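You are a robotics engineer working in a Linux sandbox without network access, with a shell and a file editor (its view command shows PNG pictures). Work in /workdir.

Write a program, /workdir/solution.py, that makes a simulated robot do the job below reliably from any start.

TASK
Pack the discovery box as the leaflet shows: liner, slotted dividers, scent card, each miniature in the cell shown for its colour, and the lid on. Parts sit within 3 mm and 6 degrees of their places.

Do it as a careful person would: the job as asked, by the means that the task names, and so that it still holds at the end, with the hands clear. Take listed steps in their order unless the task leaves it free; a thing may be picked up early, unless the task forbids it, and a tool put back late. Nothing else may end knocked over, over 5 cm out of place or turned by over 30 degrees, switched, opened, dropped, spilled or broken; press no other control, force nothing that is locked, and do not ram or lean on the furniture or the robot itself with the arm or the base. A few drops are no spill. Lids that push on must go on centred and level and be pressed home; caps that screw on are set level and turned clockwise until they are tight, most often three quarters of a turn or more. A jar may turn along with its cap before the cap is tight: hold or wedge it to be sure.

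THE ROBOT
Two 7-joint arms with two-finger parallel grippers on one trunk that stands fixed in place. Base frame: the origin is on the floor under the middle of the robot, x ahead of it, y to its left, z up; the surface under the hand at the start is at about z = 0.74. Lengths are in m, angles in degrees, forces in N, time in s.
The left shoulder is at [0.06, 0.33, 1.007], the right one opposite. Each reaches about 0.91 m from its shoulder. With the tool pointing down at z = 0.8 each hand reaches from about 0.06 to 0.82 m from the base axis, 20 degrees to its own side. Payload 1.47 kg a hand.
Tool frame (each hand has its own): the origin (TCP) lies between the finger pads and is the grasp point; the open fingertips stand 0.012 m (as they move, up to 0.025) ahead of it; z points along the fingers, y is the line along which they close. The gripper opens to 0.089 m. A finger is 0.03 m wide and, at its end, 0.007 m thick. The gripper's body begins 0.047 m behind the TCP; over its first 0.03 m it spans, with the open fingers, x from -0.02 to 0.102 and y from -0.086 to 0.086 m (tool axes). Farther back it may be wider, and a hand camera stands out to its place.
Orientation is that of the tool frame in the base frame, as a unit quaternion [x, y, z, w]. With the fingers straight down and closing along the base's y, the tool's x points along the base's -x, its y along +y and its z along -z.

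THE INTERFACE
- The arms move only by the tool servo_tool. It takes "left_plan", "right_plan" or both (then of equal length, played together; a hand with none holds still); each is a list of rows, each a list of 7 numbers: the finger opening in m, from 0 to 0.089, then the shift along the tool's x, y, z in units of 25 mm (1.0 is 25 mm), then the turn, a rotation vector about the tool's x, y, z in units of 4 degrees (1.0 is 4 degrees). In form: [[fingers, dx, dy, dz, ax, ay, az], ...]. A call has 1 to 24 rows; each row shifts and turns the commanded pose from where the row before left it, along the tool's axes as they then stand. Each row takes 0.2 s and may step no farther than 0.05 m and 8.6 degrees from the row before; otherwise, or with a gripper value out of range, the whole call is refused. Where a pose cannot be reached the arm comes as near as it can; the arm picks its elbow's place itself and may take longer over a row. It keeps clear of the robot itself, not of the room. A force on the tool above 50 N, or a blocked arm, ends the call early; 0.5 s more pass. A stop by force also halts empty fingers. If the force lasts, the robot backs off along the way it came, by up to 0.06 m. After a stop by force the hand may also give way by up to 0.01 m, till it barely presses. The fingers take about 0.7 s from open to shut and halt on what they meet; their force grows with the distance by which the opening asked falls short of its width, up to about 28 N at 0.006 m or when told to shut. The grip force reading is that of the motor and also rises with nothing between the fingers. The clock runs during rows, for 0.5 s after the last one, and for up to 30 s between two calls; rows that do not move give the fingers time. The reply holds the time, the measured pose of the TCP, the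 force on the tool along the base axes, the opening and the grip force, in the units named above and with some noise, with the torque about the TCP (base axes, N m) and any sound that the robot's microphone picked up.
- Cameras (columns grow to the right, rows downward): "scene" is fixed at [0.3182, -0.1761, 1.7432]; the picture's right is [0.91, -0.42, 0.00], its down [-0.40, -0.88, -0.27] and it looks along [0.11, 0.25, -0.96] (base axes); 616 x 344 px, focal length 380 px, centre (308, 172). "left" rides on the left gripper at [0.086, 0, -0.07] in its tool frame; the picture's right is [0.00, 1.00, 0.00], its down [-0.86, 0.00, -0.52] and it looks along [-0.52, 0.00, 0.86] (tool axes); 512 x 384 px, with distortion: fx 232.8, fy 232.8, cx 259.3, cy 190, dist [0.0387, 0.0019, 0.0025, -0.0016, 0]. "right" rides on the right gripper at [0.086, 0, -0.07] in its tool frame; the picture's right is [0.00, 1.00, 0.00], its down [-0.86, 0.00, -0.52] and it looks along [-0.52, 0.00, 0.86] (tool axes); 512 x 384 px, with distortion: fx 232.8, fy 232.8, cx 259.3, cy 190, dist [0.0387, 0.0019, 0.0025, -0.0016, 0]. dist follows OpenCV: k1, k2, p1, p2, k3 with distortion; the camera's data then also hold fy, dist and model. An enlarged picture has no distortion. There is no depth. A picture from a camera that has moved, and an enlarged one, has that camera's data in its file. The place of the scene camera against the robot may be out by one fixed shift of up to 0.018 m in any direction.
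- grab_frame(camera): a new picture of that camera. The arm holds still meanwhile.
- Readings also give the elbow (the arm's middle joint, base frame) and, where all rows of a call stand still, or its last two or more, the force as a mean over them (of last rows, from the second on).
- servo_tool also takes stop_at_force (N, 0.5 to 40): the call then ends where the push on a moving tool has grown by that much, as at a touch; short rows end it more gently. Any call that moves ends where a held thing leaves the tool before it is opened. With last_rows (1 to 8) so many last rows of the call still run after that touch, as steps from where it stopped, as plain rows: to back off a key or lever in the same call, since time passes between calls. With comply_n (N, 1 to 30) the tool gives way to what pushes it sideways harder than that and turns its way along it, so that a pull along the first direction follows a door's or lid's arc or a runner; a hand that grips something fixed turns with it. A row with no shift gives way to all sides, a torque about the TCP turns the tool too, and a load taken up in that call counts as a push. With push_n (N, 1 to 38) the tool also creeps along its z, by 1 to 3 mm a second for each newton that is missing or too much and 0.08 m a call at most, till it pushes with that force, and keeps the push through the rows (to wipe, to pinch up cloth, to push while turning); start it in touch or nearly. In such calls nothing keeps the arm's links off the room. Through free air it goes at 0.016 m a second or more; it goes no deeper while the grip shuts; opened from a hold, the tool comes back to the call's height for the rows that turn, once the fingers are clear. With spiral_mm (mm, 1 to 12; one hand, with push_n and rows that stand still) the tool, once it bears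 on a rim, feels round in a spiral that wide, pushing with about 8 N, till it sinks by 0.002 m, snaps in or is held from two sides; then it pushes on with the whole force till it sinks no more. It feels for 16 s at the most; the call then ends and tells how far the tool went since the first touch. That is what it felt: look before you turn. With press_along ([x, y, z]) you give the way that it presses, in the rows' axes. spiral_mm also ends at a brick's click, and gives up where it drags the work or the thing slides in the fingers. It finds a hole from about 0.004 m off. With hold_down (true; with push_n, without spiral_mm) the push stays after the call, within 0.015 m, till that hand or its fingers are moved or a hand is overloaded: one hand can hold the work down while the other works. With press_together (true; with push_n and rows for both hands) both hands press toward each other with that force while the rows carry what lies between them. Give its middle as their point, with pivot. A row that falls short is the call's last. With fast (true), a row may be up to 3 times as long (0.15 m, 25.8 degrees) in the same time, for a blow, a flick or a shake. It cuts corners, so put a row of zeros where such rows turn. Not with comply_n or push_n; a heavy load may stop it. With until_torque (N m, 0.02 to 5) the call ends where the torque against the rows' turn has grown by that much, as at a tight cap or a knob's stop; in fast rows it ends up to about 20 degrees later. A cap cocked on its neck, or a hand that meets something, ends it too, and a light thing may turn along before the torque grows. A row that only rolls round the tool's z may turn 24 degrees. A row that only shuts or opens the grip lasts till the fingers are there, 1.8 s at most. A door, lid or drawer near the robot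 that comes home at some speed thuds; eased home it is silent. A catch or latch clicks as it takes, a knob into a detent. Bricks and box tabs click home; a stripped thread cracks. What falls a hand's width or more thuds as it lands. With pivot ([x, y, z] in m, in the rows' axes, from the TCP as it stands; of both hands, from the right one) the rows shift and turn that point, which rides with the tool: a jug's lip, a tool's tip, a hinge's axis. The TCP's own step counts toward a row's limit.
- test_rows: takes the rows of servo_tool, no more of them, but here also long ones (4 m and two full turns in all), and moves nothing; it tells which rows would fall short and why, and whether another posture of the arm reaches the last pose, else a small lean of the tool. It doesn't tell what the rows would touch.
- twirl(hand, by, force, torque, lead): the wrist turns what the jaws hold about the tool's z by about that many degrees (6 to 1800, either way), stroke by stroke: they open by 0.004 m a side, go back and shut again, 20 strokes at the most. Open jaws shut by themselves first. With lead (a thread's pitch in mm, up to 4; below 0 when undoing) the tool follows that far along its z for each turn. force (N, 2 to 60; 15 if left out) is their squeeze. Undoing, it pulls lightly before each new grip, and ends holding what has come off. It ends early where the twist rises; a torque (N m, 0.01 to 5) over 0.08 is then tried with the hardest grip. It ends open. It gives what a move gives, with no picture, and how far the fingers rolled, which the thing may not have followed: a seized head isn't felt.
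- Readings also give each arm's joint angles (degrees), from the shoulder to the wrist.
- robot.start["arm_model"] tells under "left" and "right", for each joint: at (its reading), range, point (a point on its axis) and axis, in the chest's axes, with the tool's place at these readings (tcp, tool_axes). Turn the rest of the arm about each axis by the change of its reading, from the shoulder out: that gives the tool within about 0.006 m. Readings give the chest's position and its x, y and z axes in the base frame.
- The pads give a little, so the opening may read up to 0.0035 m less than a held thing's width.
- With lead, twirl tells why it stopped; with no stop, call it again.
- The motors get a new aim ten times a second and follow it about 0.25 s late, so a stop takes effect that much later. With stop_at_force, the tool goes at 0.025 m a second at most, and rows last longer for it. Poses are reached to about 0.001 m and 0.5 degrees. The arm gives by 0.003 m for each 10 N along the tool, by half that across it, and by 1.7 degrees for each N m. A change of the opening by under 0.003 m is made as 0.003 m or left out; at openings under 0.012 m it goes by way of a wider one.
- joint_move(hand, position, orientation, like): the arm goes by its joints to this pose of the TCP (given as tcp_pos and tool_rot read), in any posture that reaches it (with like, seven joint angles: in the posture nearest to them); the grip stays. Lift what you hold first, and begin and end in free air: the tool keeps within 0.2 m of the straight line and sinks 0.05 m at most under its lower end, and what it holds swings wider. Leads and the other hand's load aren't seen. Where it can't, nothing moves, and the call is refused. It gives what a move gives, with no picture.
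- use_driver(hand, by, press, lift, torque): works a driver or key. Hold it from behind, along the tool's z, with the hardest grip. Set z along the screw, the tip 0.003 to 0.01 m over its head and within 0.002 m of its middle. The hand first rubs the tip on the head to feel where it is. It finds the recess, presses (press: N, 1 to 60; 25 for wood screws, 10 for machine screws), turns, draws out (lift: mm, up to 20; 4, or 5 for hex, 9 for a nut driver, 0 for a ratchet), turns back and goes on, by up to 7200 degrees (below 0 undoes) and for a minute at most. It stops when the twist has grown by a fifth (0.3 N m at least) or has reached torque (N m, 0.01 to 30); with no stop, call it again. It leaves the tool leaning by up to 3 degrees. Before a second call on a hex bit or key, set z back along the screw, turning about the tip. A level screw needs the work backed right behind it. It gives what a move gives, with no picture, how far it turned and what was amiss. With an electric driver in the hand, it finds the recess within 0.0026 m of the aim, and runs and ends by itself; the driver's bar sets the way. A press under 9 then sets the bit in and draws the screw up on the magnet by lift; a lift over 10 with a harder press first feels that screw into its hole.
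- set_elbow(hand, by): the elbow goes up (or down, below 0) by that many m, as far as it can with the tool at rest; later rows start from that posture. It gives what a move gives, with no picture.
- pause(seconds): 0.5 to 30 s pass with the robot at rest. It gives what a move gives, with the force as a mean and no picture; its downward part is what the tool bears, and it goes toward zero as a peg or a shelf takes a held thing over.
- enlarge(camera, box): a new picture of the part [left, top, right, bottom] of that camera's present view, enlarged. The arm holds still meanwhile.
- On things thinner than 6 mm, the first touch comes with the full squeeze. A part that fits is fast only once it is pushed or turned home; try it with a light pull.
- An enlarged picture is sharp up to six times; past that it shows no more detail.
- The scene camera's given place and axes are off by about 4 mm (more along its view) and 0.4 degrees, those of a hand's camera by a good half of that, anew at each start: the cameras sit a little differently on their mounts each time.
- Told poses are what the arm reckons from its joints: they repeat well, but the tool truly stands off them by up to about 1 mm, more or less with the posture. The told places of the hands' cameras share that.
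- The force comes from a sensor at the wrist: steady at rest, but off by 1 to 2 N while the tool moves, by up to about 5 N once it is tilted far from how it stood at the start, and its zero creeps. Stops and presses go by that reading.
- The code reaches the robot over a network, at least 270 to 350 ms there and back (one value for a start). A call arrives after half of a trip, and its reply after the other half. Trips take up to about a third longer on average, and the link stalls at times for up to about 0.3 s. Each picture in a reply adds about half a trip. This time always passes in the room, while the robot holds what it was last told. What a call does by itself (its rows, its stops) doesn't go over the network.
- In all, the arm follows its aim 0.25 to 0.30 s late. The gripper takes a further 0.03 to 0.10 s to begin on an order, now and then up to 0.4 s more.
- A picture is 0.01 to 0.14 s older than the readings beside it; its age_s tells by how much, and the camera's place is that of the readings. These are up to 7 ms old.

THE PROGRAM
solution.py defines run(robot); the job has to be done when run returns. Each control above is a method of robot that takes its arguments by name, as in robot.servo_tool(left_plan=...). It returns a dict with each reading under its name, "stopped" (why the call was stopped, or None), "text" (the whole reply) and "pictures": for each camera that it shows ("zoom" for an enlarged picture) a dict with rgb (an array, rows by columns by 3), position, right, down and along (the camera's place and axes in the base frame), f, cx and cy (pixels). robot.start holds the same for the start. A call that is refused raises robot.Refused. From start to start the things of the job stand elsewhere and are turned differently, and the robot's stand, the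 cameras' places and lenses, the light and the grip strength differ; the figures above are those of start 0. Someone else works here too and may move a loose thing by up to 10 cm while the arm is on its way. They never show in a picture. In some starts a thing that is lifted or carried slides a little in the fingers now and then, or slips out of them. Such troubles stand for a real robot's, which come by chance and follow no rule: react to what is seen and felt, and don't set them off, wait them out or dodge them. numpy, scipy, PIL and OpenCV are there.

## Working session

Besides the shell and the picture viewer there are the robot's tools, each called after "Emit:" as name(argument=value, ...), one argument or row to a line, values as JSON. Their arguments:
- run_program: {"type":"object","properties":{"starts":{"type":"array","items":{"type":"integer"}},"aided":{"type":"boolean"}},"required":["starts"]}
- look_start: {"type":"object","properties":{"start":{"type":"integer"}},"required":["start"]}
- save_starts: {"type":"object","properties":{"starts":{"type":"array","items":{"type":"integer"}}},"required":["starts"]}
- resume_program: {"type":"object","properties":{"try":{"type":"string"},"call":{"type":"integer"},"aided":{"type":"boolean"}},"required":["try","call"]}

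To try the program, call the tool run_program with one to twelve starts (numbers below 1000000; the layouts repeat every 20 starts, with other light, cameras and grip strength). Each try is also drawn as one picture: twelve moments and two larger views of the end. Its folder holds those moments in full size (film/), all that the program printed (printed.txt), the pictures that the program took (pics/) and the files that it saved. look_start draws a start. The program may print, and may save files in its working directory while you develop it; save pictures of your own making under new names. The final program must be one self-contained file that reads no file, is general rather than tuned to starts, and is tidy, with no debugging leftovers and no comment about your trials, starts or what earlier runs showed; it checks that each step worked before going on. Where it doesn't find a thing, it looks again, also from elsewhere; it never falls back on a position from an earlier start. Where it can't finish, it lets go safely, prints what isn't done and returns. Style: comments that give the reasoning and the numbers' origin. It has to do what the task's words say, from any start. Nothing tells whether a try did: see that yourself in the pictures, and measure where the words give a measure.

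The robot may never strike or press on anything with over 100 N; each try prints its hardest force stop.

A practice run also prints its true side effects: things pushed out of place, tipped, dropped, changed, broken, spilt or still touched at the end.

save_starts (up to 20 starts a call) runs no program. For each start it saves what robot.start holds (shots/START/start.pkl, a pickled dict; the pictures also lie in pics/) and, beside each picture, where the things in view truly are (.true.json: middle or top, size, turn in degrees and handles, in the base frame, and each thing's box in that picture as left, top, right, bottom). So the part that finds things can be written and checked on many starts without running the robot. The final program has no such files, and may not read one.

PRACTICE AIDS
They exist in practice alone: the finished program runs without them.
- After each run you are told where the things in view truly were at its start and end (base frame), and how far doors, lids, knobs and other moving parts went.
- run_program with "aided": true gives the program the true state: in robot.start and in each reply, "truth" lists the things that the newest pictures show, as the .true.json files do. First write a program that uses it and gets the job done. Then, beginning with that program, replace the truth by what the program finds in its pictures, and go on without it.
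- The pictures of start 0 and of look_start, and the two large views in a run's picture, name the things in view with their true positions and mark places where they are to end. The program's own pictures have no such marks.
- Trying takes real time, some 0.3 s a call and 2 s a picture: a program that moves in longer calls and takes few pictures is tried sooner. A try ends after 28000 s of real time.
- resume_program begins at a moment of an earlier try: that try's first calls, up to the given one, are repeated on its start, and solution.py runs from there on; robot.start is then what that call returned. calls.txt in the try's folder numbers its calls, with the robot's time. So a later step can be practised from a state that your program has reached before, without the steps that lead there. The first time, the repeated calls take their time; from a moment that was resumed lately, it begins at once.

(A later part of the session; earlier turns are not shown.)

```bash
cd /workdir && sed -n 420,800p src/e_job.py
```

```text
            wider = fit([view], shape, T, (4, 4, 0.7, 0.5, 0.5, 1))
            best = wider if wider.matched > best.matched + 0.04 and wider.merit > best.merit else best
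        return best, view


def leaves_top_free(plate, grip):
    """Whether the other hand can get at the upper edge of a plate that is held by this grip."""
    return any(hands_fit(grip, plate.span(grip) + 8, other, 16) for other in plate.top_grips())


class Planner(Lookout):
    """Choosing the arm, the grip and the way round in which a part goes into its seat."""

    def best_seat(self, arm, shape, grip, seat):
        """The easiest of a seat's equal turns for a grip, as (strain, turned seat)."""
        options = []
        for k in range(shape.symmetry):
            turned = seat @ upright(yaw=360 * k / shape.symmetry)
            cost = self.strain(arm, self.base.pose @ turned @ grip)
            if isinstance(shape, Miniature):
                # Next to the card there is room only for fingers that close along it.
                across = abs((turned @ grip)[1, 1])
                cost += np.inf if seat[1, 3] > 30 and across > 0.3 else across * (1 - across) * 4
            options.append((cost, turned))
        return cheapest(options)

    def direct_plans(self, thing, T, seat):
        """All ways to take a thing from T to a seat in one go, as (cost, arm, grip)."""
        for arm, lean in itertools.product(self.arms, thing.shape.leans):
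            for grip in thing.shape.grips(lean) if lean <= thing.shape.seating_lean else ():
                cost = self.effort(arm, thing, T, grip)
                if cost < np.inf:
                    yield cost + self.best_seat(arm, thing.shape, grip, seat)[0] + (lean / 10) ** 2, arm, grip

    def free_spots(self, thing, count):
        """Places of bare wood with room for a thing and the fingers; those first that both arms
        reach well."""
        room = np.linalg.norm(np.ptp(thing.shape.extent, axis=0)) / 2 + 22
        spots = self.bare[self.table.inset(self.bare) > room]
        for other in self.around(thing):
            spots = spots[other.inset(spots) < -room]
        chosen = []
        for spot in spots[np.argsort(np.linalg.norm(spots - (450, 0, TABLE), axis=1))]:
            if len(chosen) < count and all(np.linalg.norm(spot - other) > 60 for other in chosen):
                chosen.append(spot)
        return chosen

    def relay_plans(self, thing, grips, attitudes, onward):
        """Ways to set a thing down on a free spot for a new grip, as (cost, arm, grip, place).
        onward(place) is what the rest will cost from there."""
        picks = sorted(((self.effort(arm, thing, thing.pose, grip) + extra, arm, grip)
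                        for arm in self.arms for extra, grip in grips), key=lambda pick: pick[0])
        for spot, heading in itertools.product(self.free_spots(thing, 10), range(0, 360, 45)):
            for equals in attitudes:
                places = [upright(*spot, heading) @ attitude for attitude in equals]
                cost, *plan = cheapest((cost + self.effort(arm, thing, place, grip), arm, grip, place)
                                       for cost, arm, grip in picks[:24] if cost < np.inf
                                       for place in places)
                if cost < np.inf:
                    yield cost + onward(places[0]), *plan

    def meetings(self, giver, taker, seat):
        """Ways for the taker to get the giver's plate, as (cost, giver's pose, taker's pose). The
        hands meet in front of the robot, each pointing away from its own side. A hand that does
        not reach the seat only holds the plate for the other one to take it anew."""
        shape, held = giver.load.shape, inverse(giver.load.local)
        grips = ([grip for grip in shape.top_grips() if self.best_seat(taker, shape, grip, seat)[0] < np.inf]
                 or [grip for grip in shape.fallen_grips()
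                     if shape.span(grip) == shape.width and leaves_top_free(shape, grip)])
        for grip in grips:
            if not hands_fit(held, shape.span(held) + 8, grip, 16):
                continue
            apart = unit(grip[:3, 2] - held[:3, 2])
            aligned = np.eye(4)
            aligned[:3, :3] = Rotation.align_vectors([giver.mirror * Y], [apart])[0].as_matrix()
            for yaw, pitch in itertools.product(range(-60, 61, 30), range(0, 360, 20)):
                T = (upright(450, 0, TABLE + 210, yaw) @ pose(turn=(0, pitch, 0)) @ aligned
                     @ pose(-shape.extent.mean(0)))
                hands = (giver, T @ held), (taker, T @ grip)
                yield (sum(self.strain(arm, tool) + (1 + tool[2, 2]) ** 2 for arm, tool in hands)
                       + abs(grip[0, 3]) / 20 + abs(yaw) / 100, T @ held, T @ grip)

    def plan(self, thing, seat):
        """Which arm takes a thing by which grip, and the place on the table where it has to be
        set down for a new grip (None if it can go straight to its seat)."""
        shape = thing.shape
        if thing in self.plates and thing.carrier is None:
            # A grip that does not do for the seat costs a hand-over.
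            plans = [(self.effort(arm, thing, thing.pose, grip)
                      + (self.best_seat(arm, shape, grip, seat)[0] if shape.suits(grip) else 3),
                      arm, grip, None)
                     for grip in shape.fallen_grips() if shape.suits(grip) or leaves_top_free(shape, grip)
                     for arm in self.arms]
        elif isinstance(shape, Miniature) and tilt_of(thing.pose) > 12:
            # It is stood up at once if a grip allows that, else first laid down a better way round.
            def onward(place):
                return 0 if tilt_of(place) < 1 else 4 + min(
                    self.effort(arm, thing, place, grip) for arm in self.arms
                    for grip in shape.fallen_grips() if grip[2, 2] < -0.5)
            plans = list(self.relay_plans(
                thing, [(0, grip) for grip in shape.fallen_grips()],
                [[np.eye(4)], [shape.lying @ upright(yaw=90 * k) for k in range(4)]], onward))
        else:
            plans = [(*plan, None) for plan in self.direct_plans(thing, thing.pose, seat)]
            if cheapest(plans)[0] > 2.5 and not isinstance(shape, Plate):
                @cache
                def from_spot(x, y):
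                    return 2 + cheapest(self.direct_plans(thing, upright(x, y, TABLE), seat))[0]
                plans += self.relay_plans(
                    thing, [(lean / 50, grip) for lean in shape.leans for grip in shape.grips(lean)],
                    [[np.eye(4)]], lambda place: from_spot(*place[:2, 3]))
        cost, *plan = cheapest(plans)
        if cost == np.inf:
            raise Lost(f"the {thing.name} is out of reach")
        return plan

    def likely_arms(self, thing, seat):
        """The arms, the one that will probably take the thing first."""
        plans = list(self.direct_plans(thing, thing.pose, seat))
        return sorted(self.arms, key=lambda arm: min(
            [cost for cost, by, _ in plans if by is arm]
            + [9 + np.linalg.norm(thing.pose[:3, 3] - arm.shoulder)]))


# ---------------------------------------------------------------- a card that has fallen flat
# It cannot be pinched by its edges. It is pushed along until it stands out over the edge of the
# rack or the table, and there a finger gets under it.

# At this slant the gripper's body clears the table, and at this gap the upper finger the card.
SCOOP_SLANT, SCOOP_GAP = 48, 28
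SCOOP_GRIPS = [upright(yaw=side) @ CARD.pinch((x, 0, z), 0, lean) @ upright(yaw=turn)
               for x, z, lean in ((0, 46, 0), (26, 46, 0), (0, 12, 180), (32, 12, 180),
                                  (30.5, 12, 90), (30.5, 29, 90), (30.5, 46, 90))
               for side in (0, 180) for turn in (0, 180)]  # each 12 over one of its edges


def lies_flat(thing):
    """Whether it is the card, and so flat that no hand could lie along it."""
    return thing.shape is CARD and abs(thing.pose[2, 2]) < 0.47


def scoop_poses(T, grip):
    """The hand stands ready, slides its lower finger 15 under the edge of the card at T with 4 to
    spare, and lifts that edge round the far one until the card lies along the pads."""
    tool = T @ grip
    near, axis = apply(tool, (0, 0, finger_tip(1) - 12)), unit(np.cross(Z, tool[:3, 2]))
    rise = SCOOP_SLANT + np.degrees(np.arcsin(tool[2, 2]))
    under = pose(near, rise * axis) @ pose(-near) @ tool @ upright(z=3)
    aside = (SCOOP_GAP / 2 - 4) * np.cross(under[:3, 2], axis)
    across = 2 * (apply(T, CARD.extent.mean(0)) - near) @ tool[:3, 2] * tool[:3, 2]
    poses = [pose((1 - t) * aside + across - apply(pose(turn=t * rise * axis), across)) @ under
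             for t in np.linspace(0, 1, 8)]
    return [poses[0] @ upright(z=-28), *poses]


class Stroke:
    """A push with the flat of the shut fingers against one edge of the card, in steps of 5 and in
    a level frame at the card's middle. Set 22 off the middle (`side` 1 or -1), the 30 wide
    fingers steer it round a bend of radius 80."""
    rim = np.array([(x, y, 0) for x in np.linspace(-1, 1, 9) for y in np.linspace(-1, 1, 7)
                    if max(abs(x), abs(y)) == 1]) * (CARD.length / 2, CARD.height / 2, 0)

    def __init__(self, heading, side):
        turn, half = upright(yaw=heading), (CARD.height if heading % 180 else CARD.length) / 2
        pivot = turn @ upright(0, -80 * side)
        self.motions = np.array([pivot @ upright(way * (not side), yaw=-side * np.degrees(way / 80))
                                 @ inverse(pivot) for way in range(0, 151, 5)])
        self.run_up = turn @ upright(-4) @ inverse(turn)
        self.tool = turn @ tool_down((-half - 7.5, 22 * side, finger_tip(0)), 90)
        tips = [(-half - back, 22 * side + y, 0) for back in (2, 11, 20) for y in (-15, 0, 15)]
        # The card's middle, the pushed point, the fingertips and the card's rim
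        points = [(0, 0, 0), *apply(turn, [(-half, 22 * side, 0), *tips]), *self.rim]
        self.points = np.array([apply(motion, points) for motion in self.motions])


STROKES = [Stroke(heading, side) for side in (0, -1, 1) for heading in range(0, 360, 90)]


class Relief:
    """How high things stand over the table, blurred so that they tell from 4 away. What is higher
    than the rack counts as wider, since the hand widens upward."""

    def __init__(self, table, things):
        chart = TableMap([], *WORKPLACE)
        heights = np.where(table.inset(chart.points) > 0, 0, 99)
        heights[chart.points[..., 0] < table.corners()[:, 0].min() + 5] = 0  # the free edge
        for thing in things:
            top = thing.corners()[:, 2].max() - TABLE
            inside = thing.inset(chart.points) > -np.clip((top - 22) / 4, 0, 20)
            heights = np.maximum(heights, inside * top)
        self.heights = ndimage.uniform_filter(heights, (5, 5))

    def at(self, points):
        columns, rows = np.moveaxis((points[..., :2] - WORKPLACE[0]) / TableMap.cell + 0.5, -1, 0).astype(int)
        return self.heights.flat[np.ravel_multi_index((rows, columns), self.heights.shape, "clip")]

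    def allows(self, stroke, starts):
        """For each start and step, whether the stroke gets that far. The card must not get deeper
        into what is higher than it, and the fingers keep to one floor, from which they reach it."""
        heights = self.at(stroke.points[..., :2] @ starts[:, None, :2, :2].swapaxes(2, 3)
                          + starts[:, None, None, :2, 3])
        level, floor = heights[:, :1, 0], heights[..., 2:11].max(2)
        overlap = np.maximum(heights[..., 11:] - level[..., None], 0).sum(2)
        return np.logical_and.accumulate(
            (overlap < 1.1 * np.minimum.accumulate(overlap, 1) + 0.3) & (abs(floor - floor[:, :1]) < 0.7)
            & (level - 3 < floor) & (floor < heights[..., :2].max(2) + 0.5), 1)

    def routes(self, start, support, most):
        """Ways to bring the card's middle to between 7 and 12 from its support's edge by at most
        so many strokes. A route is a list of (stroke, the card's poses during it). The search goes
        on from the 100 poses that promise the fewest strokes to the table's front."""
        waiting, seen = [(0, start, [])], np.zeros((90, 90, 18, 2), bool)
        for _ in range(10 * most):
            waiting.sort(key=lambda option: option[0])
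            batch, waiting = waiting[:100], waiting[100:]
            starts = np.array([T for _, T, _ in batch]).reshape(-1, 4, 4)
            for stroke in STROKES:
                poses = starts[:, None] @ stroke.motions
                inset = support.inset(poses[..., :3, 3])
                # Poses within 14 mm and 10 degrees of each other count as one.
                heading = np.degrees(np.arctan2(poses[..., 1, 0], poses[..., 0, 0]))
                keys = np.dstack([poses[..., :2, 3] // 14, heading // 10, inset < 12]).astype(int)
                keys %= seen.shape
                fresh = self.allows(stroke, starts) & (inset > 7) & ~seen[tuple(keys.T)].T
                for k, step in np.argwhere(fresh):
                    if step and not seen[tuple(keys[k, step])]:
                        seen[tuple(keys[k, step])] = True
                        end, route = poses[k, step].copy(), [*batch[k][2], (stroke, starts[k], step)]
                        if len(route) < most:
                            waiting.append((len(route) + end[0, 3] / 120, end, route))
                        if inset[k, step] < 12:
                            yield [(leg, T @ leg.motions[:steps + 1]) for leg, T, steps in route]


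class CardPlanner(Planner):
    def scoops(self, T, things, room):
        """Ways to scoop up the card from T with this much room, as (cost, arm, grip, poses)."""
        for grip in SCOOP_GRIPS:
            poses = scoop_poses(T, grip)
            hand = np.vstack([apply(poses[k], hand_points(SCOOP_GAP)) for k in (0, 1, -1)])
            if all(thing.distance(hand) > room for thing in things):
                for arm in self.arms:
                    cost = self.strain(arm, poses[0]) + self.strain(arm, poses[1])
                    if cost < np.inf:
                        yield cost + (not CARD.suits(grip)), arm, grip, poses

    def pushes(self, stroke, poses):
        """Ways to make a stroke, as (cost, arm, tool poses)."""
        for arm, turn in itertools.product(self.arms, (0, 180)):
            tools = [T @ stroke.tool @ upright(yaw=turn) for T in (poses[0] @ stroke.run_up, *poses)]
            yield self.strain(arm, tools[0]) + self.strain(arm, tools[-1]), arm, tools

    def route(self, things, most):
        """The easiest of the first few routes among the things to where the card can be scooped
        up, or None. Its first stroke is at the height of the floor under the fingers."""
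        T, middle = self.card.pose, self.card.middle
        start = upright(*middle, np.degrees(np.arctan2(T[1, 0], T[0, 0])))
        support = self.rack if self.rack.inset(middle) > 0 else self.table
        relief, options = Relief(self.table, things), []
        for route in relief.routes(start, support, most):
            cost = cheapest(self.scoops(route[-1][1][-1] @ inverse(start) @ T, [support, *things], 4))[0]
            if cost < np.inf:
                cost += sum(2 + cheapest(self.pushes(*leg))[0] for leg in route)
            options += [(cost, route)] if cost < np.inf else []
            if len(options) == 6:
                break
        if not options:
            return None
        stroke, poses = (route := cheapest(options)[1])[0]
        poses[:, 2, 3] = TABLE + relief.at(apply(start, stroke.points[0, 2:11])).max()
        return route


# ---------------------------------------------------------------- the job

# The seats leave 0.5 to 1 of play, about what the arm errs by: where it is blocked, try beside.
# The camera is least sure along the tool's x, so that way comes first.
NUDGES = np.array([(0, 0), (0, 0), (-0.8, 0), (0.8, 0), (0, 0.8), (0, -0.8), (-1.6, 0), (1.6, 0),
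                   (1.2, 1.2), (-1.2, -1.2), (1.2, -1.2), (-1.2, 1.2)])


class Packer(CardPlanner):
    def pick(self, arm, thing, grip):
        """Come down with the fingers 4.5 clear on each side, shut them and lift."""
        T, width = thing.pose @ grip, thing.shape.span(grip)
        up = unit(Z - T[2, 1] * T[:3, 1])  # as near to the vertical as the pads allow
        top = max(thing.corners()[:, 2].max(), TABLE + 62)  # nothing else stands higher than that
        hover = max(top + 8 - apply(T, hand_points(OPEN if width > 50 else width))[:, 2].min(), 20)
        self.go(arm, pose(hover * up) @ T, opening=width + 9)
        thing.settled, thing.taken_from = False, thing.pose
        beyond = thing.shape.beyond(grip)
        if arm.feel_to(T, 4, 2.5) > 2:
            arm.mishaps.append(T)
            arm.move(pose(hover * up) @ T)
            raise Trouble(f"the fingers met something above the {thing.name}")
        if beyond:
            arm.feel_to(T @ pose((0, 0, beyond)), 2, 0.6)
        arm.grip(0)
        if not -3.5 < arm.gap - width < 1.5 or arm.gap < 0.5:
            arm.grip(max(arm.gap, width) + 8)
            arm.move(pose(hover * up) @ T)
            raise Trouble(f"the fingers missed the {thing.name}")
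        # The pads centre and square it; only the hand's error along them stays.
        error = inverse(arm.pose) @ T
        arm.take(thing, pose(error[:3, 3] * (1, 0, 1), turn_of(error) * Y) @ inverse(grip))
        if arm.feel_to(raised(arm.aim, 20), 10, 4):
            raise Trouble(f"the {thing.name} did not come free")

    def hand_over(self, giver, seat):
        """Pass a plate to the other hand for a better grip. Returns that arm."""
        thing, shape = giver.load, giver.load.shape
        taker, = (arm for arm in self.arms if arm is not giver)
        self.go(giver, raised(giver.aim, max(CARRY - giver.aim[2, 3], 0)))
        if giver.load_width > 20:  # held by its edges it may have tipped, and its face shows well
            view = giver.picture(thing.corners(8))
            thing.pose = fit([view], shape, thing.pose, (1.5, 0.5, 1.5, 8, 3, 0.5),
                             giver.pose @ pose((0, 0, finger_tip(giver.gap)))).pose
            if slots_show([view], shape, thing.pose) < -0.1:
                thing.pose = thing.pose @ shape.upside_down
        cost, *poses = cheapest(self.meetings(giver, taker, seat))
        if cost == np.inf:
            raise Trouble(f"the other hand has no room to take the {thing.name}")
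        self.go(giver, poses[0])
        T = giver.pose @ inverse(poses[0]) @ poses[1]
        grip, ready = inverse(thing.pose) @ T, T @ pose((0, 0, -45))
        taker.mishaps.append(T)
        self.travel(taker, ready, opening=16)
        if taker.feel_to(T, 3, 2.5) < 2:
            taker.grip(0)
        if not 0.5 < taker.gap < 4:
            taker.grip(16)
            taker.move(ready)
            giver.grip(0)
            raise Trouble(f"the {taker.side} hand missed the {thing.name}")
        taker.mishaps.pop()
        giver.let_go(taker)
        taker.take(thing, inverse(grip))
        giver.grip(giver.gap + 10)
        giver.move(giver.aim @ pose((0, 0, -60)))
        return taker

    def release(self, arm, carrier):
        arm.let_go(carrier)
        arm.grip(arm.gap + 6.5)
        arm.move(raised(arm.aim, 30))

    def set_down(self, arm, place):
        thing = arm.load

        def at(height):
            return raised(place, height) @ inverse(thing.local)
        self.go(arm, at(70))
        if arm.feel_to(at(16), 4, 4):  # it may hang lower than is known, but not by that much
            arm.move(at(70))
            self.bare = self.bare[np.linalg.norm(self.bare - place[:3, 3], axis=1) > 70]
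            raise Trouble(f"the spot for the {thing.name} is not free")
        arm.feel_to(at(-8), 3, 1)
        self.release(arm, None)
        thing.pose, thing.settled = place, tilt_of(place) < 1

    def put_aside(self, arm):
        """Set the load down, the way it hangs, on whatever free spot the hand reaches, or else
        where it came from."""
        thing, grip = arm.load, inverse(arm.load.local)
        attitudes = [np.eye(4)]
        if isinstance(thing.shape, Miniature):
            attitudes += [thing.shape.lying @ upright(yaw=90 * k) for k in range(4)]
        places = [(self.effort(arm, thing, place, grip) + tilt_of(place) / 30, place)
                  for spot in self.free_spots(thing, 12) for heading in range(0, 360, 30)
                  for place in upright(*spot, heading) @ attitudes]
        self.set_down(arm, cheapest(places + [(20, thing.taken_from)])[1])

    def shove(self, stroke, poses):
        """Make a stroke. The fingers feel for the floor and then aim 0.8 below it, which keeps
        them from riding over the card's 1 high edge."""
        _, arm, tools = cheapest(self.pushes(stroke, poses))
        self.go(arm, raised(tools[0], 65), opening=0)
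        if not arm.feel_to(raised(tools[0], 10), 4, 4):
            arm.settle()
            arm.feel_to(raised(tools[0], -4), 2, 0.7)
        height = arm.pose[2, 3] - tools[0][2, 3]
```

```bash
cd /workdir && sed -n 800,1090p src/e_job.py
```

```text
        height = arm.pose[2, 3] - tools[0][2, 3]
        if height < 2.5:
            arm.play([raised(T, height - 0.8) for T in (tools[0], *tools)], stop_at_force=15)
            self.card.pose = arm.pose @ inverse(raised(tools[1], height)) @ self.card.pose
        else:
            arm.mishaps.append(tools[0])
        arm.move(raised(arm.aim, 65))

    def scoop(self, arm, grip, poses):
        """Returns whether the hand has got the card. The fingers shut as the lift begins, or the
        card would slide down the lower pad."""
        self.go(arm, raised(poses[0], 60), opening=SCOOP_GAP)
        if not arm.feel_to(poses[0], 4, 4) and arm.feel_to(poses[1], 3, 2) < 2:
            arm.play(poses[2:], opening=0)
        if 0.5 < arm.gap < 3:
            arm.take(self.card, inverse(grip))
        else:
            print("The fingers did not get under the scent card.")
            arm.mishaps.append(poses[1])
            arm.move(arm.aim @ upright(z=-28))
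        arm.move(raised(arm.aim, 40))
        return arm.load is not None

    def measure_flat_card(self):
        """It may be up to 20 from where it was meant to go."""
        views, T = self.look_round(self.card.middle, 220, 85, 2), self.card.pose
        result = fit(views, CARD, T, (8, 1, 8, 1.5, 7, 1.5), T @ upright(z=CARD.height / 2))
        if result.matched < 0.75:
            raise Trouble("the scent card has not gone where it was pushed")
        self.card.pose = result.pose

    def clear_away(self, thing):
        """Move a miniature or the lid to a free spot."""
        (self.locate if thing is self.lid else self.locate_miniature)(thing, self.arms)
        cost, arm, grip = cheapest((self.effort(arm, thing, thing.pose, grip) + lean / 50, arm, grip)
                                   for arm in self.arms for lean in thing.shape.leans
                                   for grip in thing.shape.grips(lean))
        if cost == np.inf:
            raise Lost(f"the {thing.name} is in the way and out of reach")
        self.pick(arm, thing, grip)
        self.put_aside(arm)

    def rescue_card(self):
        """Get the card from lying flat into a hand. Returns that arm."""
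        # The cameras are calibrated by now, so a new chart is good to 2.
        chart = TableMap(self.overview(), *WORKPLACE)
        self.table = Thing("table", *chart.slab("wood", True, 42, 0))
        beside_box = self.on_table(chart.points) & (self.box.inset(chart.points) < 0)
        mat = Thing("mat", *chart.slab("mat", beside_box, 18, 2))
        fixed, movable = [self.rack, mat, self.box, self.leaflet], [self.lid, *self.miniatures.values()]
        for thing in movable:
            self.spot(thing, chart, self.things[:5], thing.shape.turns)
        for _ in range(15):
            cost, *scoop = cheapest(self.scoops(self.card.pose, [self.table, *fixed, *movable], 2))
            if cost < np.inf:
                if self.scoop(*scoop):
                    return scoop[0]
            elif route := self.route(fixed + movable, 5) or self.route(fixed, 9):
                track = np.vstack([apply(T, stroke.points[0]) for stroke, poses in route for T in poses])
                self.bare = self.bare[spatial.distance.cdist(self.bare, track).min(1) > 60]
                blocking = max(movable, key=lambda thing: thing.inset(track).max())
                if blocking.inset(track).max() > -8:
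                    self.clear_away(blocking)
                    continue
                self.shove(*route[0])
            else:
                break
            self.measure_flat_card()
        raise Lost("the scent card lies flat and cannot be pushed to an edge")

    def line_up(self, arm, seat, doubtful):
        """Hover over the seat and measure both it and the load. Returns the seat as it is used."""
        thing, shape = arm.load, arm.load.shape
        for _ in range(3):
            cost, turned = self.best_seat(arm, shape, inverse(thing.local), seat)
            if cost == np.inf:
                raise Trouble(f"the seat of the {thing.name} is out of this hand's reach")

            def hover():  # 10 over the card's top
                foot = self.base.pose @ turned
                return raised(foot, TABLE + 72 - foot[2, 3]) @ inverse(thing.local)
            self.go(arm, hover() @ pose(shape.peek))
            arm.settle()
            result, view = self.fit_base(arm)
            # A poor fit is only believed where it agrees with what was known.
            if result.matched > (0.6 if is_near(result.pose, self.base.pose, 2.5, 2) else 0.8):
                self.base.pose = result.pose
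                self.measure_held(arm, view if shape.wide else self.view_of_load(arm), doubtful)
                arm.move(hover())
                return turned
            self.locate(self.base, self.arms)
        raise Trouble(f"the {self.base.name} does not show under the {thing.name}")

    def lower(self, arm, home):
        """Feel down along the seat's own axis; a box with one corner on the mat leans by over a
        degree. Returns how far above home the load has stopped."""
        shape, axis = arm.load.shape, self.base.pose[:3, 2]
        stop = shape.stop_short(inverse(arm.load.local))

        def at(height):
            return pose(height * axis) @ home

        def height():
            return (arm.pose[:3, 3] - home[:3, 3]) @ axis

        def tipped(unloaded):
            """If only the liner's far wall meets the rim, 1.6 N tip it in the fingers. That is too
            little for a stop, but shows in the mean force at rest."""
            arm.settle()
            return arm.force[2] - unloaded[2] > 1
        arm.move(at(shape.mouth + 10))
        arm.settle()
        unloaded = arm.force
        if arm.feel_to(at(shape.mouth - 6), 4, 0.8) or (arm.load is self.liner and tipped(unloaded)):
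            return height()
        if arm.feel_to(at(max(stop, 4)), 5, 2) < 1.5:
            for force in (shape.push, shape.push + 3):
                if height() > stop + 2:
                    arm.feel_to(at(stop or -6), force, 0.7)
        return height()

    def insert(self, arm, seat):
        """Set the load into its seat, and let go if it has got there."""
        thing, shape = arm.load, arm.load.shape
        for attempt, nudge in enumerate(NUDGES * (1.5 if shape.wide else 1)):
            if attempt % 4 == 3:  # the load may hide the very edge that would show the error
                self.locate(self.base, self.arms)
            turned = self.line_up(arm, seat, doubtful=attempt > 1)
            height = self.lower(arm, self.base.pose @ turned @ inverse(thing.local) @ upright(*nudge))
            # What is well in is pushed the rest of the way: if it were wedged, pulling it out
            # would lift its seat. The mat lies 4 under the box's floor, so without a floor the
            # box has been moved.
            if -3 < height < max(shape.loose, 2.5) and (shape.wide or self.fit_base(arm)[0].matched > 0.6):
                self.release(arm, self.base)
                thing.local = turned
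                if shape.loose and height > 2:
                    self.press(arm, thing, height)
                return
            # A slide in the fingers runs nearly along the camera's line of sight and is easily
            # missed, but where the load has met the rim or the floor tells how low it hangs.
            slid = height - shape.mouth if height > shape.mouth - 3.5 else height if height < 14 else 0
            thing.pose = raised(thing.pose, -slid)
            arm.feel_to(pose((shape.mouth + 10 + slid - height) * self.base.pose[:3, 2]) @ arm.aim, 10, 4)
        raise Trouble(f"the {thing.name} does not go in")

    def press(self, arm, thing, height):
        """Push a thing home with shut fingers, harder if it stays more than 2 proud."""
        grip = min(thing.shape.grips(0), key=lambda grip: sum(difference(thing.pose @ grip, arm.aim)))
        T = raised(thing.pose @ grip, thing.shape.reach_down(grip))
        for force in (5, 10, 15):
            arm.move(raised(T, height + 12), opening=0)
            arm.feel_to(raised(T, -6), force, 1)
            height = arm.pose[2, 3] - T[2, 3]
            arm.move(raised(T, height + 30))
            if height < 2:
                break
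        if not -3 < height < 15:  # it is not in its seat, or only loosely
            thing.ride_on(None)
            raise Trouble(f"the {thing.name} has not gone home")
        if height > 2.5:
            raise Lost(f"the {thing.name} is stuck {height:.0f} mm proud")

    def is_seated(self, shape, T, seat):
        """Whether T is within 2.5 mm and 5 degrees of a seat, one way round or another."""
        return any(is_near(T, self.base.pose @ seat @ upright(yaw=turn), 2.5, 5)
                   for turn in range(0, 360, 360 // shape.symmetry))

    def fetch(self, thing, seat):
        """Find a thing and take it, with a grip that will do for its seat. Returns the arm, or
        None if the thing is found in its seat."""
        for _ in range(5):
            arms = self.likely_arms(thing, seat)
            if thing.carrier is self.rack:
                self.locate_in_rack(thing, arms)
            elif isinstance(thing.shape, Miniature):
                self.locate_miniature(thing, arms)
            elif thing.settled and thing not in self.plates:
                self.locate(thing, arms)
            else:
                self.locate_fallen(thing, seat)
            if self.is_seated(thing.shape, thing.pose, seat):
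                thing.ride_on(self.base)
                return None
            if lies_flat(thing):
                return self.rescue_card()
            arm, grip, place = self.plan(thing, seat)
            self.pick(arm, thing, grip)
            if place is None:
                return arm
            self.set_down(arm, place)
        raise Trouble(f"the {thing.name} gives no grip that suits its seat")

    def pack(self, thing, seat):
        """Fetch a thing and set it into its seat, starting afresh after each trouble."""
        for _ in range(8):
            try:
                for arm in self.arms:
                    if arm.load and arm.load not in self.plates:
                        self.put_aside(arm)
                arm = thing.carrier if thing.carrier in self.arms else self.fetch(thing, seat)
                for _ in range(2):
                    if arm and thing in self.plates and not thing.shape.suits(inverse(thing.local)):
                        arm = self.hand_over(arm, seat)
                if arm:
                    self.insert(arm, seat)
                return
            except Lost:
                raise
            except Trouble as trouble:
                print(f"Trouble: {trouble}.")
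        raise Lost(f"the {thing.name} could not be packed")

    def prepare(self):
        """Find everything, read the leaflet and calibrate. Returns the cells' colours."""
        for arm in self.arms[::-1]:
            self.park(arm)
        if self.survey() and self.survey(40) and (missing := self.survey(-40)):
            raise Lost(f"not found: {', '.join(missing)}")
        colours = insist(self.read_leaflet)
        for arm in self.arms[::-1]:
            insist(self.calibrate, arm)
        return colours

    def check_cells(self, colours):
        """Look into the box and pack again any miniature whose cap does not show in its cell."""
        views = self.look_round(self.liner.middle + 30 * Z, 230, 70, 3)
        for colour, cell in zip(colours, CELLS):
            thing = self.miniatures[colour]
            if cap_shows(views, colour, thing.pose) < 0.5:
                print(f"The {thing.name} does not show in its cell; looking again.")
                thing.ride_on(None)
                self.pack(thing, upright(*cell))

    def pack_level(self, thing, seat):
        """Pack the liner or the lid and look at it. Either only gets down and lies level if all
        its walls have gone past the rim below, and then it is centred to 1."""
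        self.pack(thing, seat)
        result = fit(self.look_round(thing.middle, 250, 85, 2), thing.shape, thing.pose, thing.shape.spread)
        off = inverse(self.base.pose @ seat) @ result.pose
        if result.matched < 0.75 or not -4 < off[2, 3] < 3 or tilt_of(off) > 2:
            thing.ride_on(None)
            raise Trouble(f"the {thing.name} does not show in its place")

    def work(self):
        colours = self.prepare()
        insist(self.locate, self.box, self.arms)
        # The box takes the liner either way round; the card's side goes where it is easy to reach.
        seats = [upright(yaw=yaw) @ upright(0, -Liner.offset, Box.floor) for yaw in (0, 180)]
        insist(self.pack_level, self.liner, min(seats, key=lambda seat: min(
            self.strain(self.left, self.box.pose @ seat @ upright(0, 56) @ grip)
            for grip in CARD.grips(0))))
        # From now on the liner is what is measured, and the box goes with it.
        self.liner.ride_on(None)
        self.box.ride_on(self.liner)
        self.base = self.liner
        # Once filled it hides its pocket, so it is taken not to turn by more than 45 degrees.
        self.liner.shape.guesses = (0,)
        self.liner.shape.turns = yaw_of(self.liner.pose) + np.arange(-44, 45, 4)
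        half = Liner.pitch / 2
        seats = (upright(0, half), upright(0, -half), upright(half, yaw=90), upright(-half, yaw=90),
                 upright(0, np.mean(Liner.pocket)))
        for plate, seat in zip(self.plates, seats):
            self.pack(plate, seat)
        for colour, cell in zip(colours, CELLS):
            self.pack(self.miniatures[colour], upright(*cell))
        self.check_cells(colours)
        insist(self.pack_level, self.lid, upright(0, Liner.offset, Box.height - Box.floor))

    def unpacked(self):
        liner = [] if self.base is self.liner else [self.liner]
        return liner + [thing for thing in (*self.plates, *self.miniatures.values(), self.lid)
                        if thing.carrier is not self.liner]

    def withdraw(self):
        """Leave with empty hands, well clear of everything."""
        for arm in sorted(self.arms, key=lambda arm: not arm.load):
            with contextlib.suppress(Trouble):
                if arm.load:
                    insist(self.put_aside, arm)
                self.park(arm)


def run(robot):
    packer = Packer(robot)
    try:
        packer.work()
        print("The box is packed and closed.")
    except (Trouble, robot.Refused) as trouble:
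        names = ", ".join(thing.name for thing in packer.unpacked())
        print(f"Not done: {trouble}." + (f" Not packed: {names}." if names else ""))
    packer.withdraw()
```

```bash
cd /workdir && cat src/b_shapes.py
```

```text
# ---------------------------------------------------------------- the parts of the kit
# Their sizes were measured by fitting these outlines to close-ups from several sides.

def edge(start, end, inward, channel, sign=1, radius=0.0, step=2.5):
    """Sample points along an edge. `inward` points to the part's side of it, where the picture's
    `channel` is higher (sign 1), lower (-1) or just different (0). With a radius, the line is the
    axis of a rounding, whose outline depends on the view."""
    start, end = np.array(start, float), np.array(end, float)
    count = max(1, round(np.linalg.norm(end - start) / step))
    along = unit(end - start)
    return [(*(start + (end - start) * (i + 0.5) / count), *along, *inward,
             CHANNELS.index(channel), sign, radius) for i in range(count)]


def placed(T, outline, eye):
    """The edges of outline(eye) for something that stands at T."""
    R = T[:3, :3]
    return [(*apply(T, e[:3]), *R @ e[3:6], *R @ e[6:9], *e[9:])
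            for e in outline(apply(inverse(T), eye))]


def four_sides(eye, one_side):
    """The edges of one_side(k, eye), which describes side k as if it faced +y, on all sides."""
    return [e for k in range(4)
            for e in placed(upright(yaw=90 * k), lambda local: one_side(k, local), eye)]


def walls(outer, inner, height):
    """Four walls from the outer and inner (x low, x high, y low, y high)."""
    return [block((outer[0], inner[0]), outer[2:], (0, height)),
            block((inner[1], outer[1]), outer[2:], (0, height)),
            block(outer[:2], (outer[2], inner[2]), (0, height)),
            block(outer[:2], (inner[3], outer[3]), (0, height))]


def square_ring(inner, outer):
    return lambda x, y: (np.maximum(abs(x), abs(y)) >= inner) & (np.maximum(abs(x), abs(y)) < outer)


def round_ring(inner, outer):
    return lambda x, y: (np.hypot(x, y) >= inner) & (np.hypot(x, y) < outer)


def strips(x_from, x_to, y_middles, half_width):
    """Strips along x, on both sides of the y axis."""
    return lambda x, y: ((abs(x) >= x_from) & (abs(x) < x_to)
                         & np.any([abs(y - middle) < half_width for middle in y_middles], 0))


class Shape:
    """A kind of part, with its origin under its middle.

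    extent        the block that holds it
    solids        blocks that hide what lies behind them
    outline(eye)  the edges that show from `eye`, for measuring its pose
    pattern       (weight, colours, height, region) terms by which it is spotted on the table
    grips(lean)   tool poses that hold it; the fingers then read `width`"""

    turns = range(0, 90, 4)  # headings at which the pattern is tried
    guesses = (0, 90)  # further turns that only the outline can tell apart
    symmetry = 2  # in how many headings it looks and fits the same
    spread = (2, 2, 1.2, 1, 1, 2)  # of a spotted pose; it may stand on the edge of the 2 mm mat
    leans = (0,)  # of the fingers that hold it; a lean adds reach
    seating_lean = 0  # up to which it can go straight into its seat
    mouth = 40.0  # how far above home its foot meets the seat: the liner's height
    peek = (0, 0, 0)  # where it hovers, in the tool's axes, while it and its seat are measured
    wide = False  # so wide that it hides its seat when it is right over it
    slotted = 0
    push = 3.0  # N with which it is set home
    loose = 0  # up to what height above home it may be let go, to be pressed home afterwards
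    colours = ()  # those that could be taken for another part's
    least_upright = 0.5  # cosine of the tilt up to which it is sought after a fall

    @cached_property
    def marks(self):
        """The pattern as (weight, colour, points), to try it in any attitude."""
        x, y = np.random.default_rng(0).uniform(-80, 80, (2, 3000))
        return [(weight, colour, np.c_[x, y, np.full(len(x), height)][region(x, y)][:40])
                for weight, colour, height, region in self.pattern]

    @property
    def bulk(self):
        """The blocks that a hand must keep out of."""
        return self.solids

    def span(self, grip):
        """What the fingers read when they hold it by this grip."""
        return self.width

    def beyond(self, grip):
        """How much deeper than the grip the fingers may feel their way."""
        return 0

    def reach_down(self, grip):
        """How far below its top the fingertips are."""
        return self.height - apply(grip, [(x, 0, finger_tip(self.width)) for x in (-15, 15)])[:, 2].min()

    def suits(self, grip):
        """Whether it can be set into its seat by this grip."""
        return True

    def stop_short(self, grip):
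        """How far above home the fingers have to let go of it."""
        return 0

    def pinch(self, tips, yaw, lean=0.0):
        """The tool pose that has the middle of the fingertips at `tips`."""
        return tool_down(tips, yaw, lean) @ pose((0, 0, -finger_tip(self.width)))


class Box(Shape):
    half, height, wall, floor = (58.5, 61.4), 30.0, 3.0, 3.5
    extent = block((-58.5, 58.5), (-61.4, 61.4), (0, 30))
    solids = walls((-57.5, 57.5, -60.4, 60.4), (-55.8, 55.8, -58.7, 58.7), 29)
    pattern = [(0.6, "maroon", 18, square_ring(45, 58)), (0.4, "maroon", 18, square_ring(0, 30)),
               (-0.7, "maroon", 18, square_ring(66, 76)), (-1, "gold", 40, square_ring(0, 20))]

    def outline(self, eye):
        def side(k, eye):
            out, r = self.half[1 - k % 2], 1.0
            top, inner = self.height - r, out - self.wall
            if eye[1] > out:
                return edge((-52, out - r, r), (52, out - r, r), Z, "maroon", radius=r)
            return (edge((-54, out - r, top), (54, out - r, top), -Y - Z, "maroon", radius=r)
                    + edge((-50, inner, self.floor), (50, inner, self.floor), Y, "any", 0, step=5))
        return four_sides(eye, side)


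class Liner(Shape):
    """Origin under the middle of the nine cells; the card's pocket is on the +y side."""
    height, inner, groove_end, pitch, width = 40.0, 48.5, 51.5, 33.0, 6.0
    pocket = (54.2, 57.5)
    offset = 2.9  # from the cells' middle to the middle of the outer walls
    extent = block((-54.5, 54.5), (-54.5, 60.3), (0, 40))
    solids = walls((-54.2, 54.2, -54.2, 60), (-48.8, 48.8, -48.8, 48.8), 39.7)
    pattern = [(1.2, "white", 41, square_ring(50, 55)), (-0.7, "white", 41, square_ring(0, 35)),
               (-0.5, "white", 41, square_ring(62, 70))]
    guesses, symmetry, colours, leans = (0, 90, 180, 270), 1, ["white"], (0, 20, 35)
    mouth, peek, wide, loose = Box.height - Box.floor, (-40, 0, 0), True, 9

    def outline(self, eye):
        top, inner = self.height, self.inner

        def side(k, eye):
            edges = []
            for a, b in ((-46, -20), (-13, 13), (20, 46)):
                edges += edge((a, inner, top), (b, inner, top), Y, "light")
            for x in (-self.pitch / 2, self.pitch / 2):
                edges += edge((x - 1, self.groove_end, top), (x + 1, self.groove_end, top), Y, "light")
                if eye[1] < 0 and abs(eye[0] - x) < -0.6 * eye[1]:
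                    for s in (-1, 1):
                        edges += edge((x + 1.4 * s, inner, 5), (x + 1.4 * s, inner, 34), s * X,
                                      "light", step=5)
            if k == 0:
                for y, inward in zip(self.pocket, (-Y, Y)):
                    edges += edge((-46, y, top), (46, y, top), inward, "light")
            return edges
        return four_sides(eye, side)

    def grips(self, lean):
        """By the middle of a plain wall, deep enough to hold it level even if it slides."""
        return [upright(yaw=wall) @ self.pinch((0, -self.groove_end, self.height - 18), yaw, lean)
                for wall in (-90, 0, 90) for yaw in (0, 180)]

    def suits(self, grip):
        """On less than 4 of the pads, its weight tips it."""
        return self.reach_down(grip) > 9

    def stop_short(self, grip):
        """The outer finger stays 1 over the box's rim."""
        return max(self.reach_down(grip) - (self.height - self.mouth - 1), 0)


CELLS = [(x * Liner.pitch, y * Liner.pitch) for y in (1, 0, -1) for x in (-1, 0, 1)]


class Plate(Shape):
    """A divider or the card, standing on edge along x. A divider is `slotted` from above (1) or
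    from below (-1). The fingers reach `depth` down it; their pads begin 5 from the tips."""
    guesses, least_upright = (0,), 0.0

    def __init__(self, length, width, height, depth, colour, channel, slotted=0, peek=(0, 0, 0)):
        self.length, self.width, self.height, self.depth = length, width, height, depth
        self.colour, self.channel, self.slotted, self.peek = colour, channel, slotted, peek
        self.extent = block((-length / 2, length / 2), (-width / 2, width / 2), (0, height))
        self.solids = [self.extent + [[0.3], [-0.3]]]
        self.colours = ["charcoal" if colour == "black" else colour]
        self.upside_down = pose((0, 0, height), (180, 0, 0))
        self.loose = 28 if slotted else 0  # then a divider is 12 into its grooves

    @cached_property
    def marks(self):
        """Its colour all over its face, and another one 4 beyond its edges."""
        def grid(margin):
            x, z = np.meshgrid(np.linspace(-1, 1, 13) * (self.length / 2 + margin),
                               np.linspace(-margin, self.height + margin, 5))
            return np.dstack([x, 0 * x, z])
        rim = np.vstack([grid(4)[[0, -1]].reshape(-1, 3), grid(4)[:, [0, -1]].reshape(-1, 3)])
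        return [(1, *self.colours, grid(-2.5).reshape(-1, 3)), (-0.7, *self.colours, rim)]

    def outline(self, eye):
        low, high = self.extent
        middle = (low + high) / 2
        edges = []
        for axis in range(3):
            i, j = [k for k in range(3) if k != axis]
            for si, sj in itertools.product((0, 1), repeat=2):
                start = middle.copy()
                start[i], start[j] = self.extent[si, i], self.extent[sj, j]
                outward, end = np.sign(start - middle), start.copy()
                facing = ((eye - start) * outward > 0).sum()
                if axis != 1 and facing == 1:
                    start[axis], end[axis] = low[axis] + 1.5, high[axis] - 1.5
                    edges += edge(start, end, -outward, self.channel, step=1.5)
                elif axis == 1 and facing and abs(eye[1]) < 15:
                    # Seen edge-on, only these short edges tell where it ends, so they count often.
                    start[1], end[1] = -0.1, 0.1
                    look = (self.channel, 1) if facing == 1 else ("any", 0)
                    edges += 12 * edge(start, end, -outward, *look)
        return [e for e in edges if abs(abs(e[0]) - Liner.pitch / 2) > 3.5]

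    def grips(self, lean):
        return [self.pinch((0, 0, self.height - self.depth), yaw) for yaw in (0, 180)]

    def top_grips(self):
        """Shallower ones along its upper edge, for where there is less room."""
        return [self.pinch((x, 0, self.height - 12), yaw) for x in (0, -20, 20) for yaw in (0, 180)]

    def fallen_grips(self):
        """By its faces from all round; a divider, which is stiff, also across its long edges near
        one end, with the camera on that side so that it sees the rest."""
        grips = self.grips(0) + self.top_grips()
        end, top = self.length / 2 - 10, self.height - 9
        places = [(end, top, 45), (end, top, 70), (end, self.height / 2, 90), (end, 9, 110),
                  (end, 9, 135), (end, 9, 160), (20, 10, 180), (0, 10, 180)]
        for (x, z, lean), side, turn in itertools.product(places, (0, 180), (0, 180)):
            grips.append(upright(yaw=side) @ self.pinch((x, 0, z), 0, lean) @ upright(yaw=turn))
        for x, side, face, tilt, lean in itertools.product(
                (38, 22) if self.slotted else (), (0, 180), (-90, 90), (-20, 0, 20), (-25, 0, 25)):
            over = pose((x, 0, self.height / 2), (face + tilt, 0, 0))
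            grips.append(upright(yaw=side) @ over @ tool_down((0, 0, 2), 180, lean)
                         @ pose((0, 0, -finger_tip(self.height))))
        return grips

    def span(self, grip):
        return self.width if abs(grip[1, 1]) > 0.7 else self.height

    def beyond(self, grip):
        """Across its edges, the fingers feel on down to what it lies on."""
        return 0 if self.span(grip) == self.width else 4 + self.height / 2 * abs(grip[1, 1])

    def suits(self, grip):
        return grip[2, 2] < -0.95 and abs(grip[0, 3]) < 28

    def stop_short(self, grip):
        """The fingers that hold a yellow divider do not fit between the black ones."""
        return self.reach_down(grip) if self.slotted < 0 else 0


# A divider stands 26 out of the rack, and the card 18 out of its pocket.
BLACK_DIVIDER = Plate(102, 2, 36, 21, "black", "black", slotted=1)
YELLOW_DIVIDER = Plate(102, 2, 36, 17, "gold", "yellow", slotted=-1)
# It would not show against the white wall that it goes into, so it is measured beside it.
CARD = Plate(85, 1, 58, 17, "white", "light", peek=(0, 20, 0))


class Rack(Shape):
    """A wooden block on a wooden table: it is known by the plates that still stand in it."""
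    extent = block((-63, 63), (-78, 78), (0, 22))
    slots = (-60, -30, 0, 30, 60)
    turns, guesses, symmetry = range(0, 360, 4), (0,), 1

    def __init__(self, stock):
        self.stock = stock

    @property
    def plates(self):
        return [(thing.shape, thing.local) for thing in self.stock
                if getattr(thing.carrier, "shape", None) is self]

    @property
    def solids(self):
        return [self.extent] + [plate.extent + T[:3, 3] + [[0.3], [-0.3]] for plate, T in self.plates]

    @property
    def bulk(self):
        return [self.extent]

    @property
    def pattern(self):
        filled = {T[1, 3]: plate.colour for plate, T in self.plates}
        terms = []
        for y in self.slots:
            colour, height = (filled[y], 35) if y in filled else ("black", 22)
            terms += [(0.4, colour, height, strips(0, 48, [y], 2)),
                      (-0.3, colour, height, strips(58, 66, [y], 4)),
                      (-0.15, colour, height, strips(0, 48, [y - 15, y + 15], 2))]
        return terms

    def outline(self, eye):
        return [e for plate, T in self.plates for e in placed(T, plate.outline, eye)]


class Miniature(Shape):
    """A clear glass block with a coloured core, a label on each side and a round cap."""
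    half, middle, height, width, cap_top = 14.5, 18.0, 56.0, 15.2, 7.1
    extent = block((-14.5, 14.5), (-14.5, 14.5), (0, 56))
    solids = [block((-9, 9), (-9, 9), (3, 30)), block((-4.9, 4.9), (-4.9, 4.9), (33, 55.5))]
    bulk = [block((-14.5, 14.5), (-14.5, 14.5), (0, 36)), block((-7.6, 7.6), (-7.6, 7.6), (36, 56))]
    # (0 for its colour or 1 for white, normal, corners) of the cap, the core's ends and sides,
    # and the labels
    faces = [(0, None, np.array([(7.5 * np.cos(a), 7.5 * np.sin(a), z)
                                 for a in np.arange(8) * np.pi / 4 for z in (38, 56)]))]
    faces += [(0, s * Z, corners_of(block((-11, 11), (-11, 11), (z, z)))) for s, z in ((1, 34), (-1, 4))]
    faces += [(layer, apply(upright(yaw=yaw), Y), apply(upright(yaw=yaw), corners_of(side)))
              for yaw in range(0, 360, 90)
              for layer, side in ((0, block((-11, 11), (12, 12), (4, 33))),
                                  (1, block((-10, 10), (14.7, 14.7), (12.5, 23.5))))]
    lying = pose((-middle, 0, half), (0, 90, 0))  # from the spot under its middle, cap toward +x
    turns, guesses, symmetry = (0,), range(0, 90, 15), 4
    spread = (1.5, 1.5, 1, 2, 2, 5)
    leans, seating_lean = (0, 10, 20, 33, 48), 20  # with more, the fingers do not clear the cells

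    def __init__(self, colour):
        self.colour = colour
        self.colours = [colour, "gold"] if colour in ("yellow", "orange") else [colour]
        self.pattern = [(0.5, colour, 54, round_ring(0, 6)), (0.5, colour, 32, round_ring(0, 11)),
                        (-2, colour, 32, round_ring(26, 36))]

    def outline(self, eye):
        def side(k, eye):
            edges = []
            if 36 - eye[2] < eye[1] < 25:  # the rounded top edges of the core and the glass
                edges += edge((-7, 9, 31.3), (7, 9, 31.3), -Y - Z, "any", 0, radius=3, step=1)
            if abs(eye[1]) < 25 and eye[2] > 36:
                edges += edge((-9, 13, 34.3), (9, 13, 34.3), -Y - Z, "any", 0, radius=1.5, step=2)
            facing = unit(eye - (0, self.half, self.middle))[1]
            if facing > 0.15:  # the label, which fades when it is seen at a flat angle
                step = max(0.65 / facing, 1)
                for s in (-1, 1):
                    z = self.middle + 5.5 * s
                    edges += edge((-9, 14.7, z), (9, 14.7, z), -s * Z, "light", step=step)
                    edges += edge((10 * s, 14.7, 13), (10 * s, 14.7, 23), -s * X, "light", step=0.7 * step)
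            return edges
        edges = four_sides(eye, side)
        for angle in np.radians(np.arange(0, 360, 6)):
            out = np.array([np.cos(angle), np.sin(angle), 0])
            if (out @ eye < 0.3 * np.hypot(*eye[:2])) == (eye[2] > self.height) or np.hypot(*eye[:2]) < 25:
                point, along = self.cap_top * out + self.height * Z, np.cross(Z, out)
                edges += edge(point - 0.1 * along, point + 0.1 * along, Z - out, "any", 0)
        if np.hypot(*eye[:2]) > abs(eye[2] - self.height):  # from the side, the cap's flanks show
            for s in (-1, 1):
                edges += edge(41 * Z, 54 * Z, s * np.cross(Z, eye), "any", 0, self.width / 2, step=1)
        return edges

    def grips(self, lean):
        """By the cap, 14 deep. Leaning fingers move up and along, so that the lower corner of
        their 30 wide tips still clears the liner's top at 40."""
        slope = np.sin(np.radians(lean))
        return [self.pinch((0, 0, 42 + 6 * slope ** 0.5), yaw, lean) @ pose((12 * slope, 0, 0))
                for yaw in range(0, 360, 15)]

    def fallen_grips(self):
        """Across the glass from all round, across the cap, or from end to end. When it lies, the
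        lower corner of the fingertips stays 5 or more over what it lies on."""
        grips = []
        for yaw, lean in itertools.product(range(0, 360, 90), (0, 30, 55, 90, 125, -35, -65, -90, -145)):
            past_axis = np.sign(lean) * max(7.5 - 15 * abs(np.cos(np.radians(lean))), -3)
            grips.append(upright(yaw=yaw) @ self.pinch((-past_axis, 0, self.middle - 1), 0, lean))
        for yaw, lean in itertools.product(range(0, 360, 45), (-90, 90)):
            grips.append(self.pinch((0, 0, self.height - 3), yaw, lean) @ pose((0, 0, 6)))
            grips.append(self.pinch((0, 0, self.height / 2), yaw, lean) @ upright(0, 0, 5, 90))
        return grips

    def span(self, grip):
        if abs(grip[2, 1]) > 0.5:
            return self.height
        return self.width if apply(grip, (0, 0, finger_tip(20)))[2] > 36 else 2 * self.half


class Lid(Shape):
    """Too wide for the fingers, so it is held by its bow, which lies along x."""
    half, height, ribbon, width, colours = Box.half, 40.0, 8.2, 20.0, ["gold", "maroon"]
    mouth, peek, wide, push = Liner.height + Box.floor - Box.height, (-50, 0, 0), True, 10.0
    extent = block((-58.5, 58.5), (-61.4, 61.4), (0, 59))
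    solids = [block((-58, 58), (-61, 61), (0.5, 39.5)), block((-37, 37), (-10.5, 10.5), (40, 59))]

    @property
    def pattern(self):
        def ribbons(x, y):
            return square_ring(0, 57)(x, y) & (np.minimum(abs(x), abs(y)) < 7)

        def quarters(x, y):
            return square_ring(0, 57)(x, y) & (np.minimum(abs(x), abs(y)) > 11)
        return [(0.7, "gold", 40, ribbons), (0.3, "maroon", 40, quarters), (-0.7, "gold", 40, quarters)]

    def outline(self, eye):
        def side(k, eye):
            out, top, edges = self.half[1 - k % 2], self.height, []
            for s in (-1, 1):
                ends = (s * 11, out, top), (s * 56, out, top)
                edges += edge(*ends, -Y, "maroon") if eye[1] < out else edge(*ends, -Y, "any", 0)
                edges += edge((s * self.ribbon, 12, top), (s * self.ribbon, out - 2, top), s * X,
                              "maroon")
                if eye[1] > out + 10:
                    edges += edge((s * 11, out, 0), (s * 56, out, 0), Z, "any", 0, step=5)
            return edges
        return four_sides(eye, side)

    def grips(self, lean):
        return [self.pinch((0, 0, self.height + 2.5), yaw) for yaw in (0, 180)]


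class Leaflet(Shape):
    """A board of 420 x 300 that leans back by 30 degrees; the origin is under its lower edge."""
    extent = block((-210, 210), (0, 400), (0, 264))
    solids, bulk = [], [block((-210, 210), (0, 400), (0, 4))]  # only its foot
    board = pose((0, 0, 4), (-30, 0, 0))
    plan = board @ pose((101.6, 0, 45.2))  # the middle of the drawing "from above"
    pattern = [(0.6, "white", 4, strips(0, 205, [10], 10)), (0.2, "wood", 4, strips(0, 205, [-13], 9)),
               (0.2, "wood", 4, strips(218, 238, [5], 15)), (-0.3, "white", 4, strips(0, 205, [-13], 9)),
               (-0.3, "white", 4, strips(218, 238, [0], 10))]
    turns = range(-120, -59, 2)  # it faces the robot


class Slab(Shape):
    """The table's top or the mat, with its origin in the middle of its upper face."""

    def __init__(self, size):
        self.extent = block(*((-side / 2, side / 2) for side in size), (-50, 0))
        self.solids = [self.extent]


class Thing:
    """A part whose pose is kept relative to what carries it: the table (None), another part or
    an arm."""

    def __init__(self, name, shape, T=None, carrier=None):
        self.name, self.shape, self.local, self.carrier = name, shape, T, carrier
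        self.settled = True  # it stands on the table as far as is known
        self.taken_from = None

    @property
    def known(self):
        return self.local is not None and getattr(self.carrier, "known", True)

    @property
    def pose(self):
        return self.local if self.carrier is None else self.carrier.pose @ self.local

    @pose.setter
    def pose(self, T):
        self.local = T if self.carrier is None else inverse(self.carrier.pose) @ T

    def ride_on(self, carrier):
        T = self.pose
        self.carrier = carrier
        self.pose = T

    def solids(self):
        return [(self.pose, solid) for solid in self.shape.solids]

    def distance(self, points, blocks=None):
        """How near the nearest of the points comes to its bulk or other blocks; negative inside."""
        local = apply(inverse(self.pose), points)
        return min(np.maximum(low - local, local - high).max(-1).min()
                   for low, high in blocks or self.shape.bulk)

    @property
    def middle(self):
        return apply(self.pose, self.shape.extent.mean(0))

    def corners(self, margin=0.0):
        return apply(self.pose, corners_of(self.shape.extent, margin))

    def inset(self, points):
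        """How far inside its footprint the points are; negative outside."""
        flat = apply(inverse(self.pose), points)[..., :2]
        low, high = self.shape.extent[:, :2]
        return np.minimum(flat - low, high - flat).min(-1)
```

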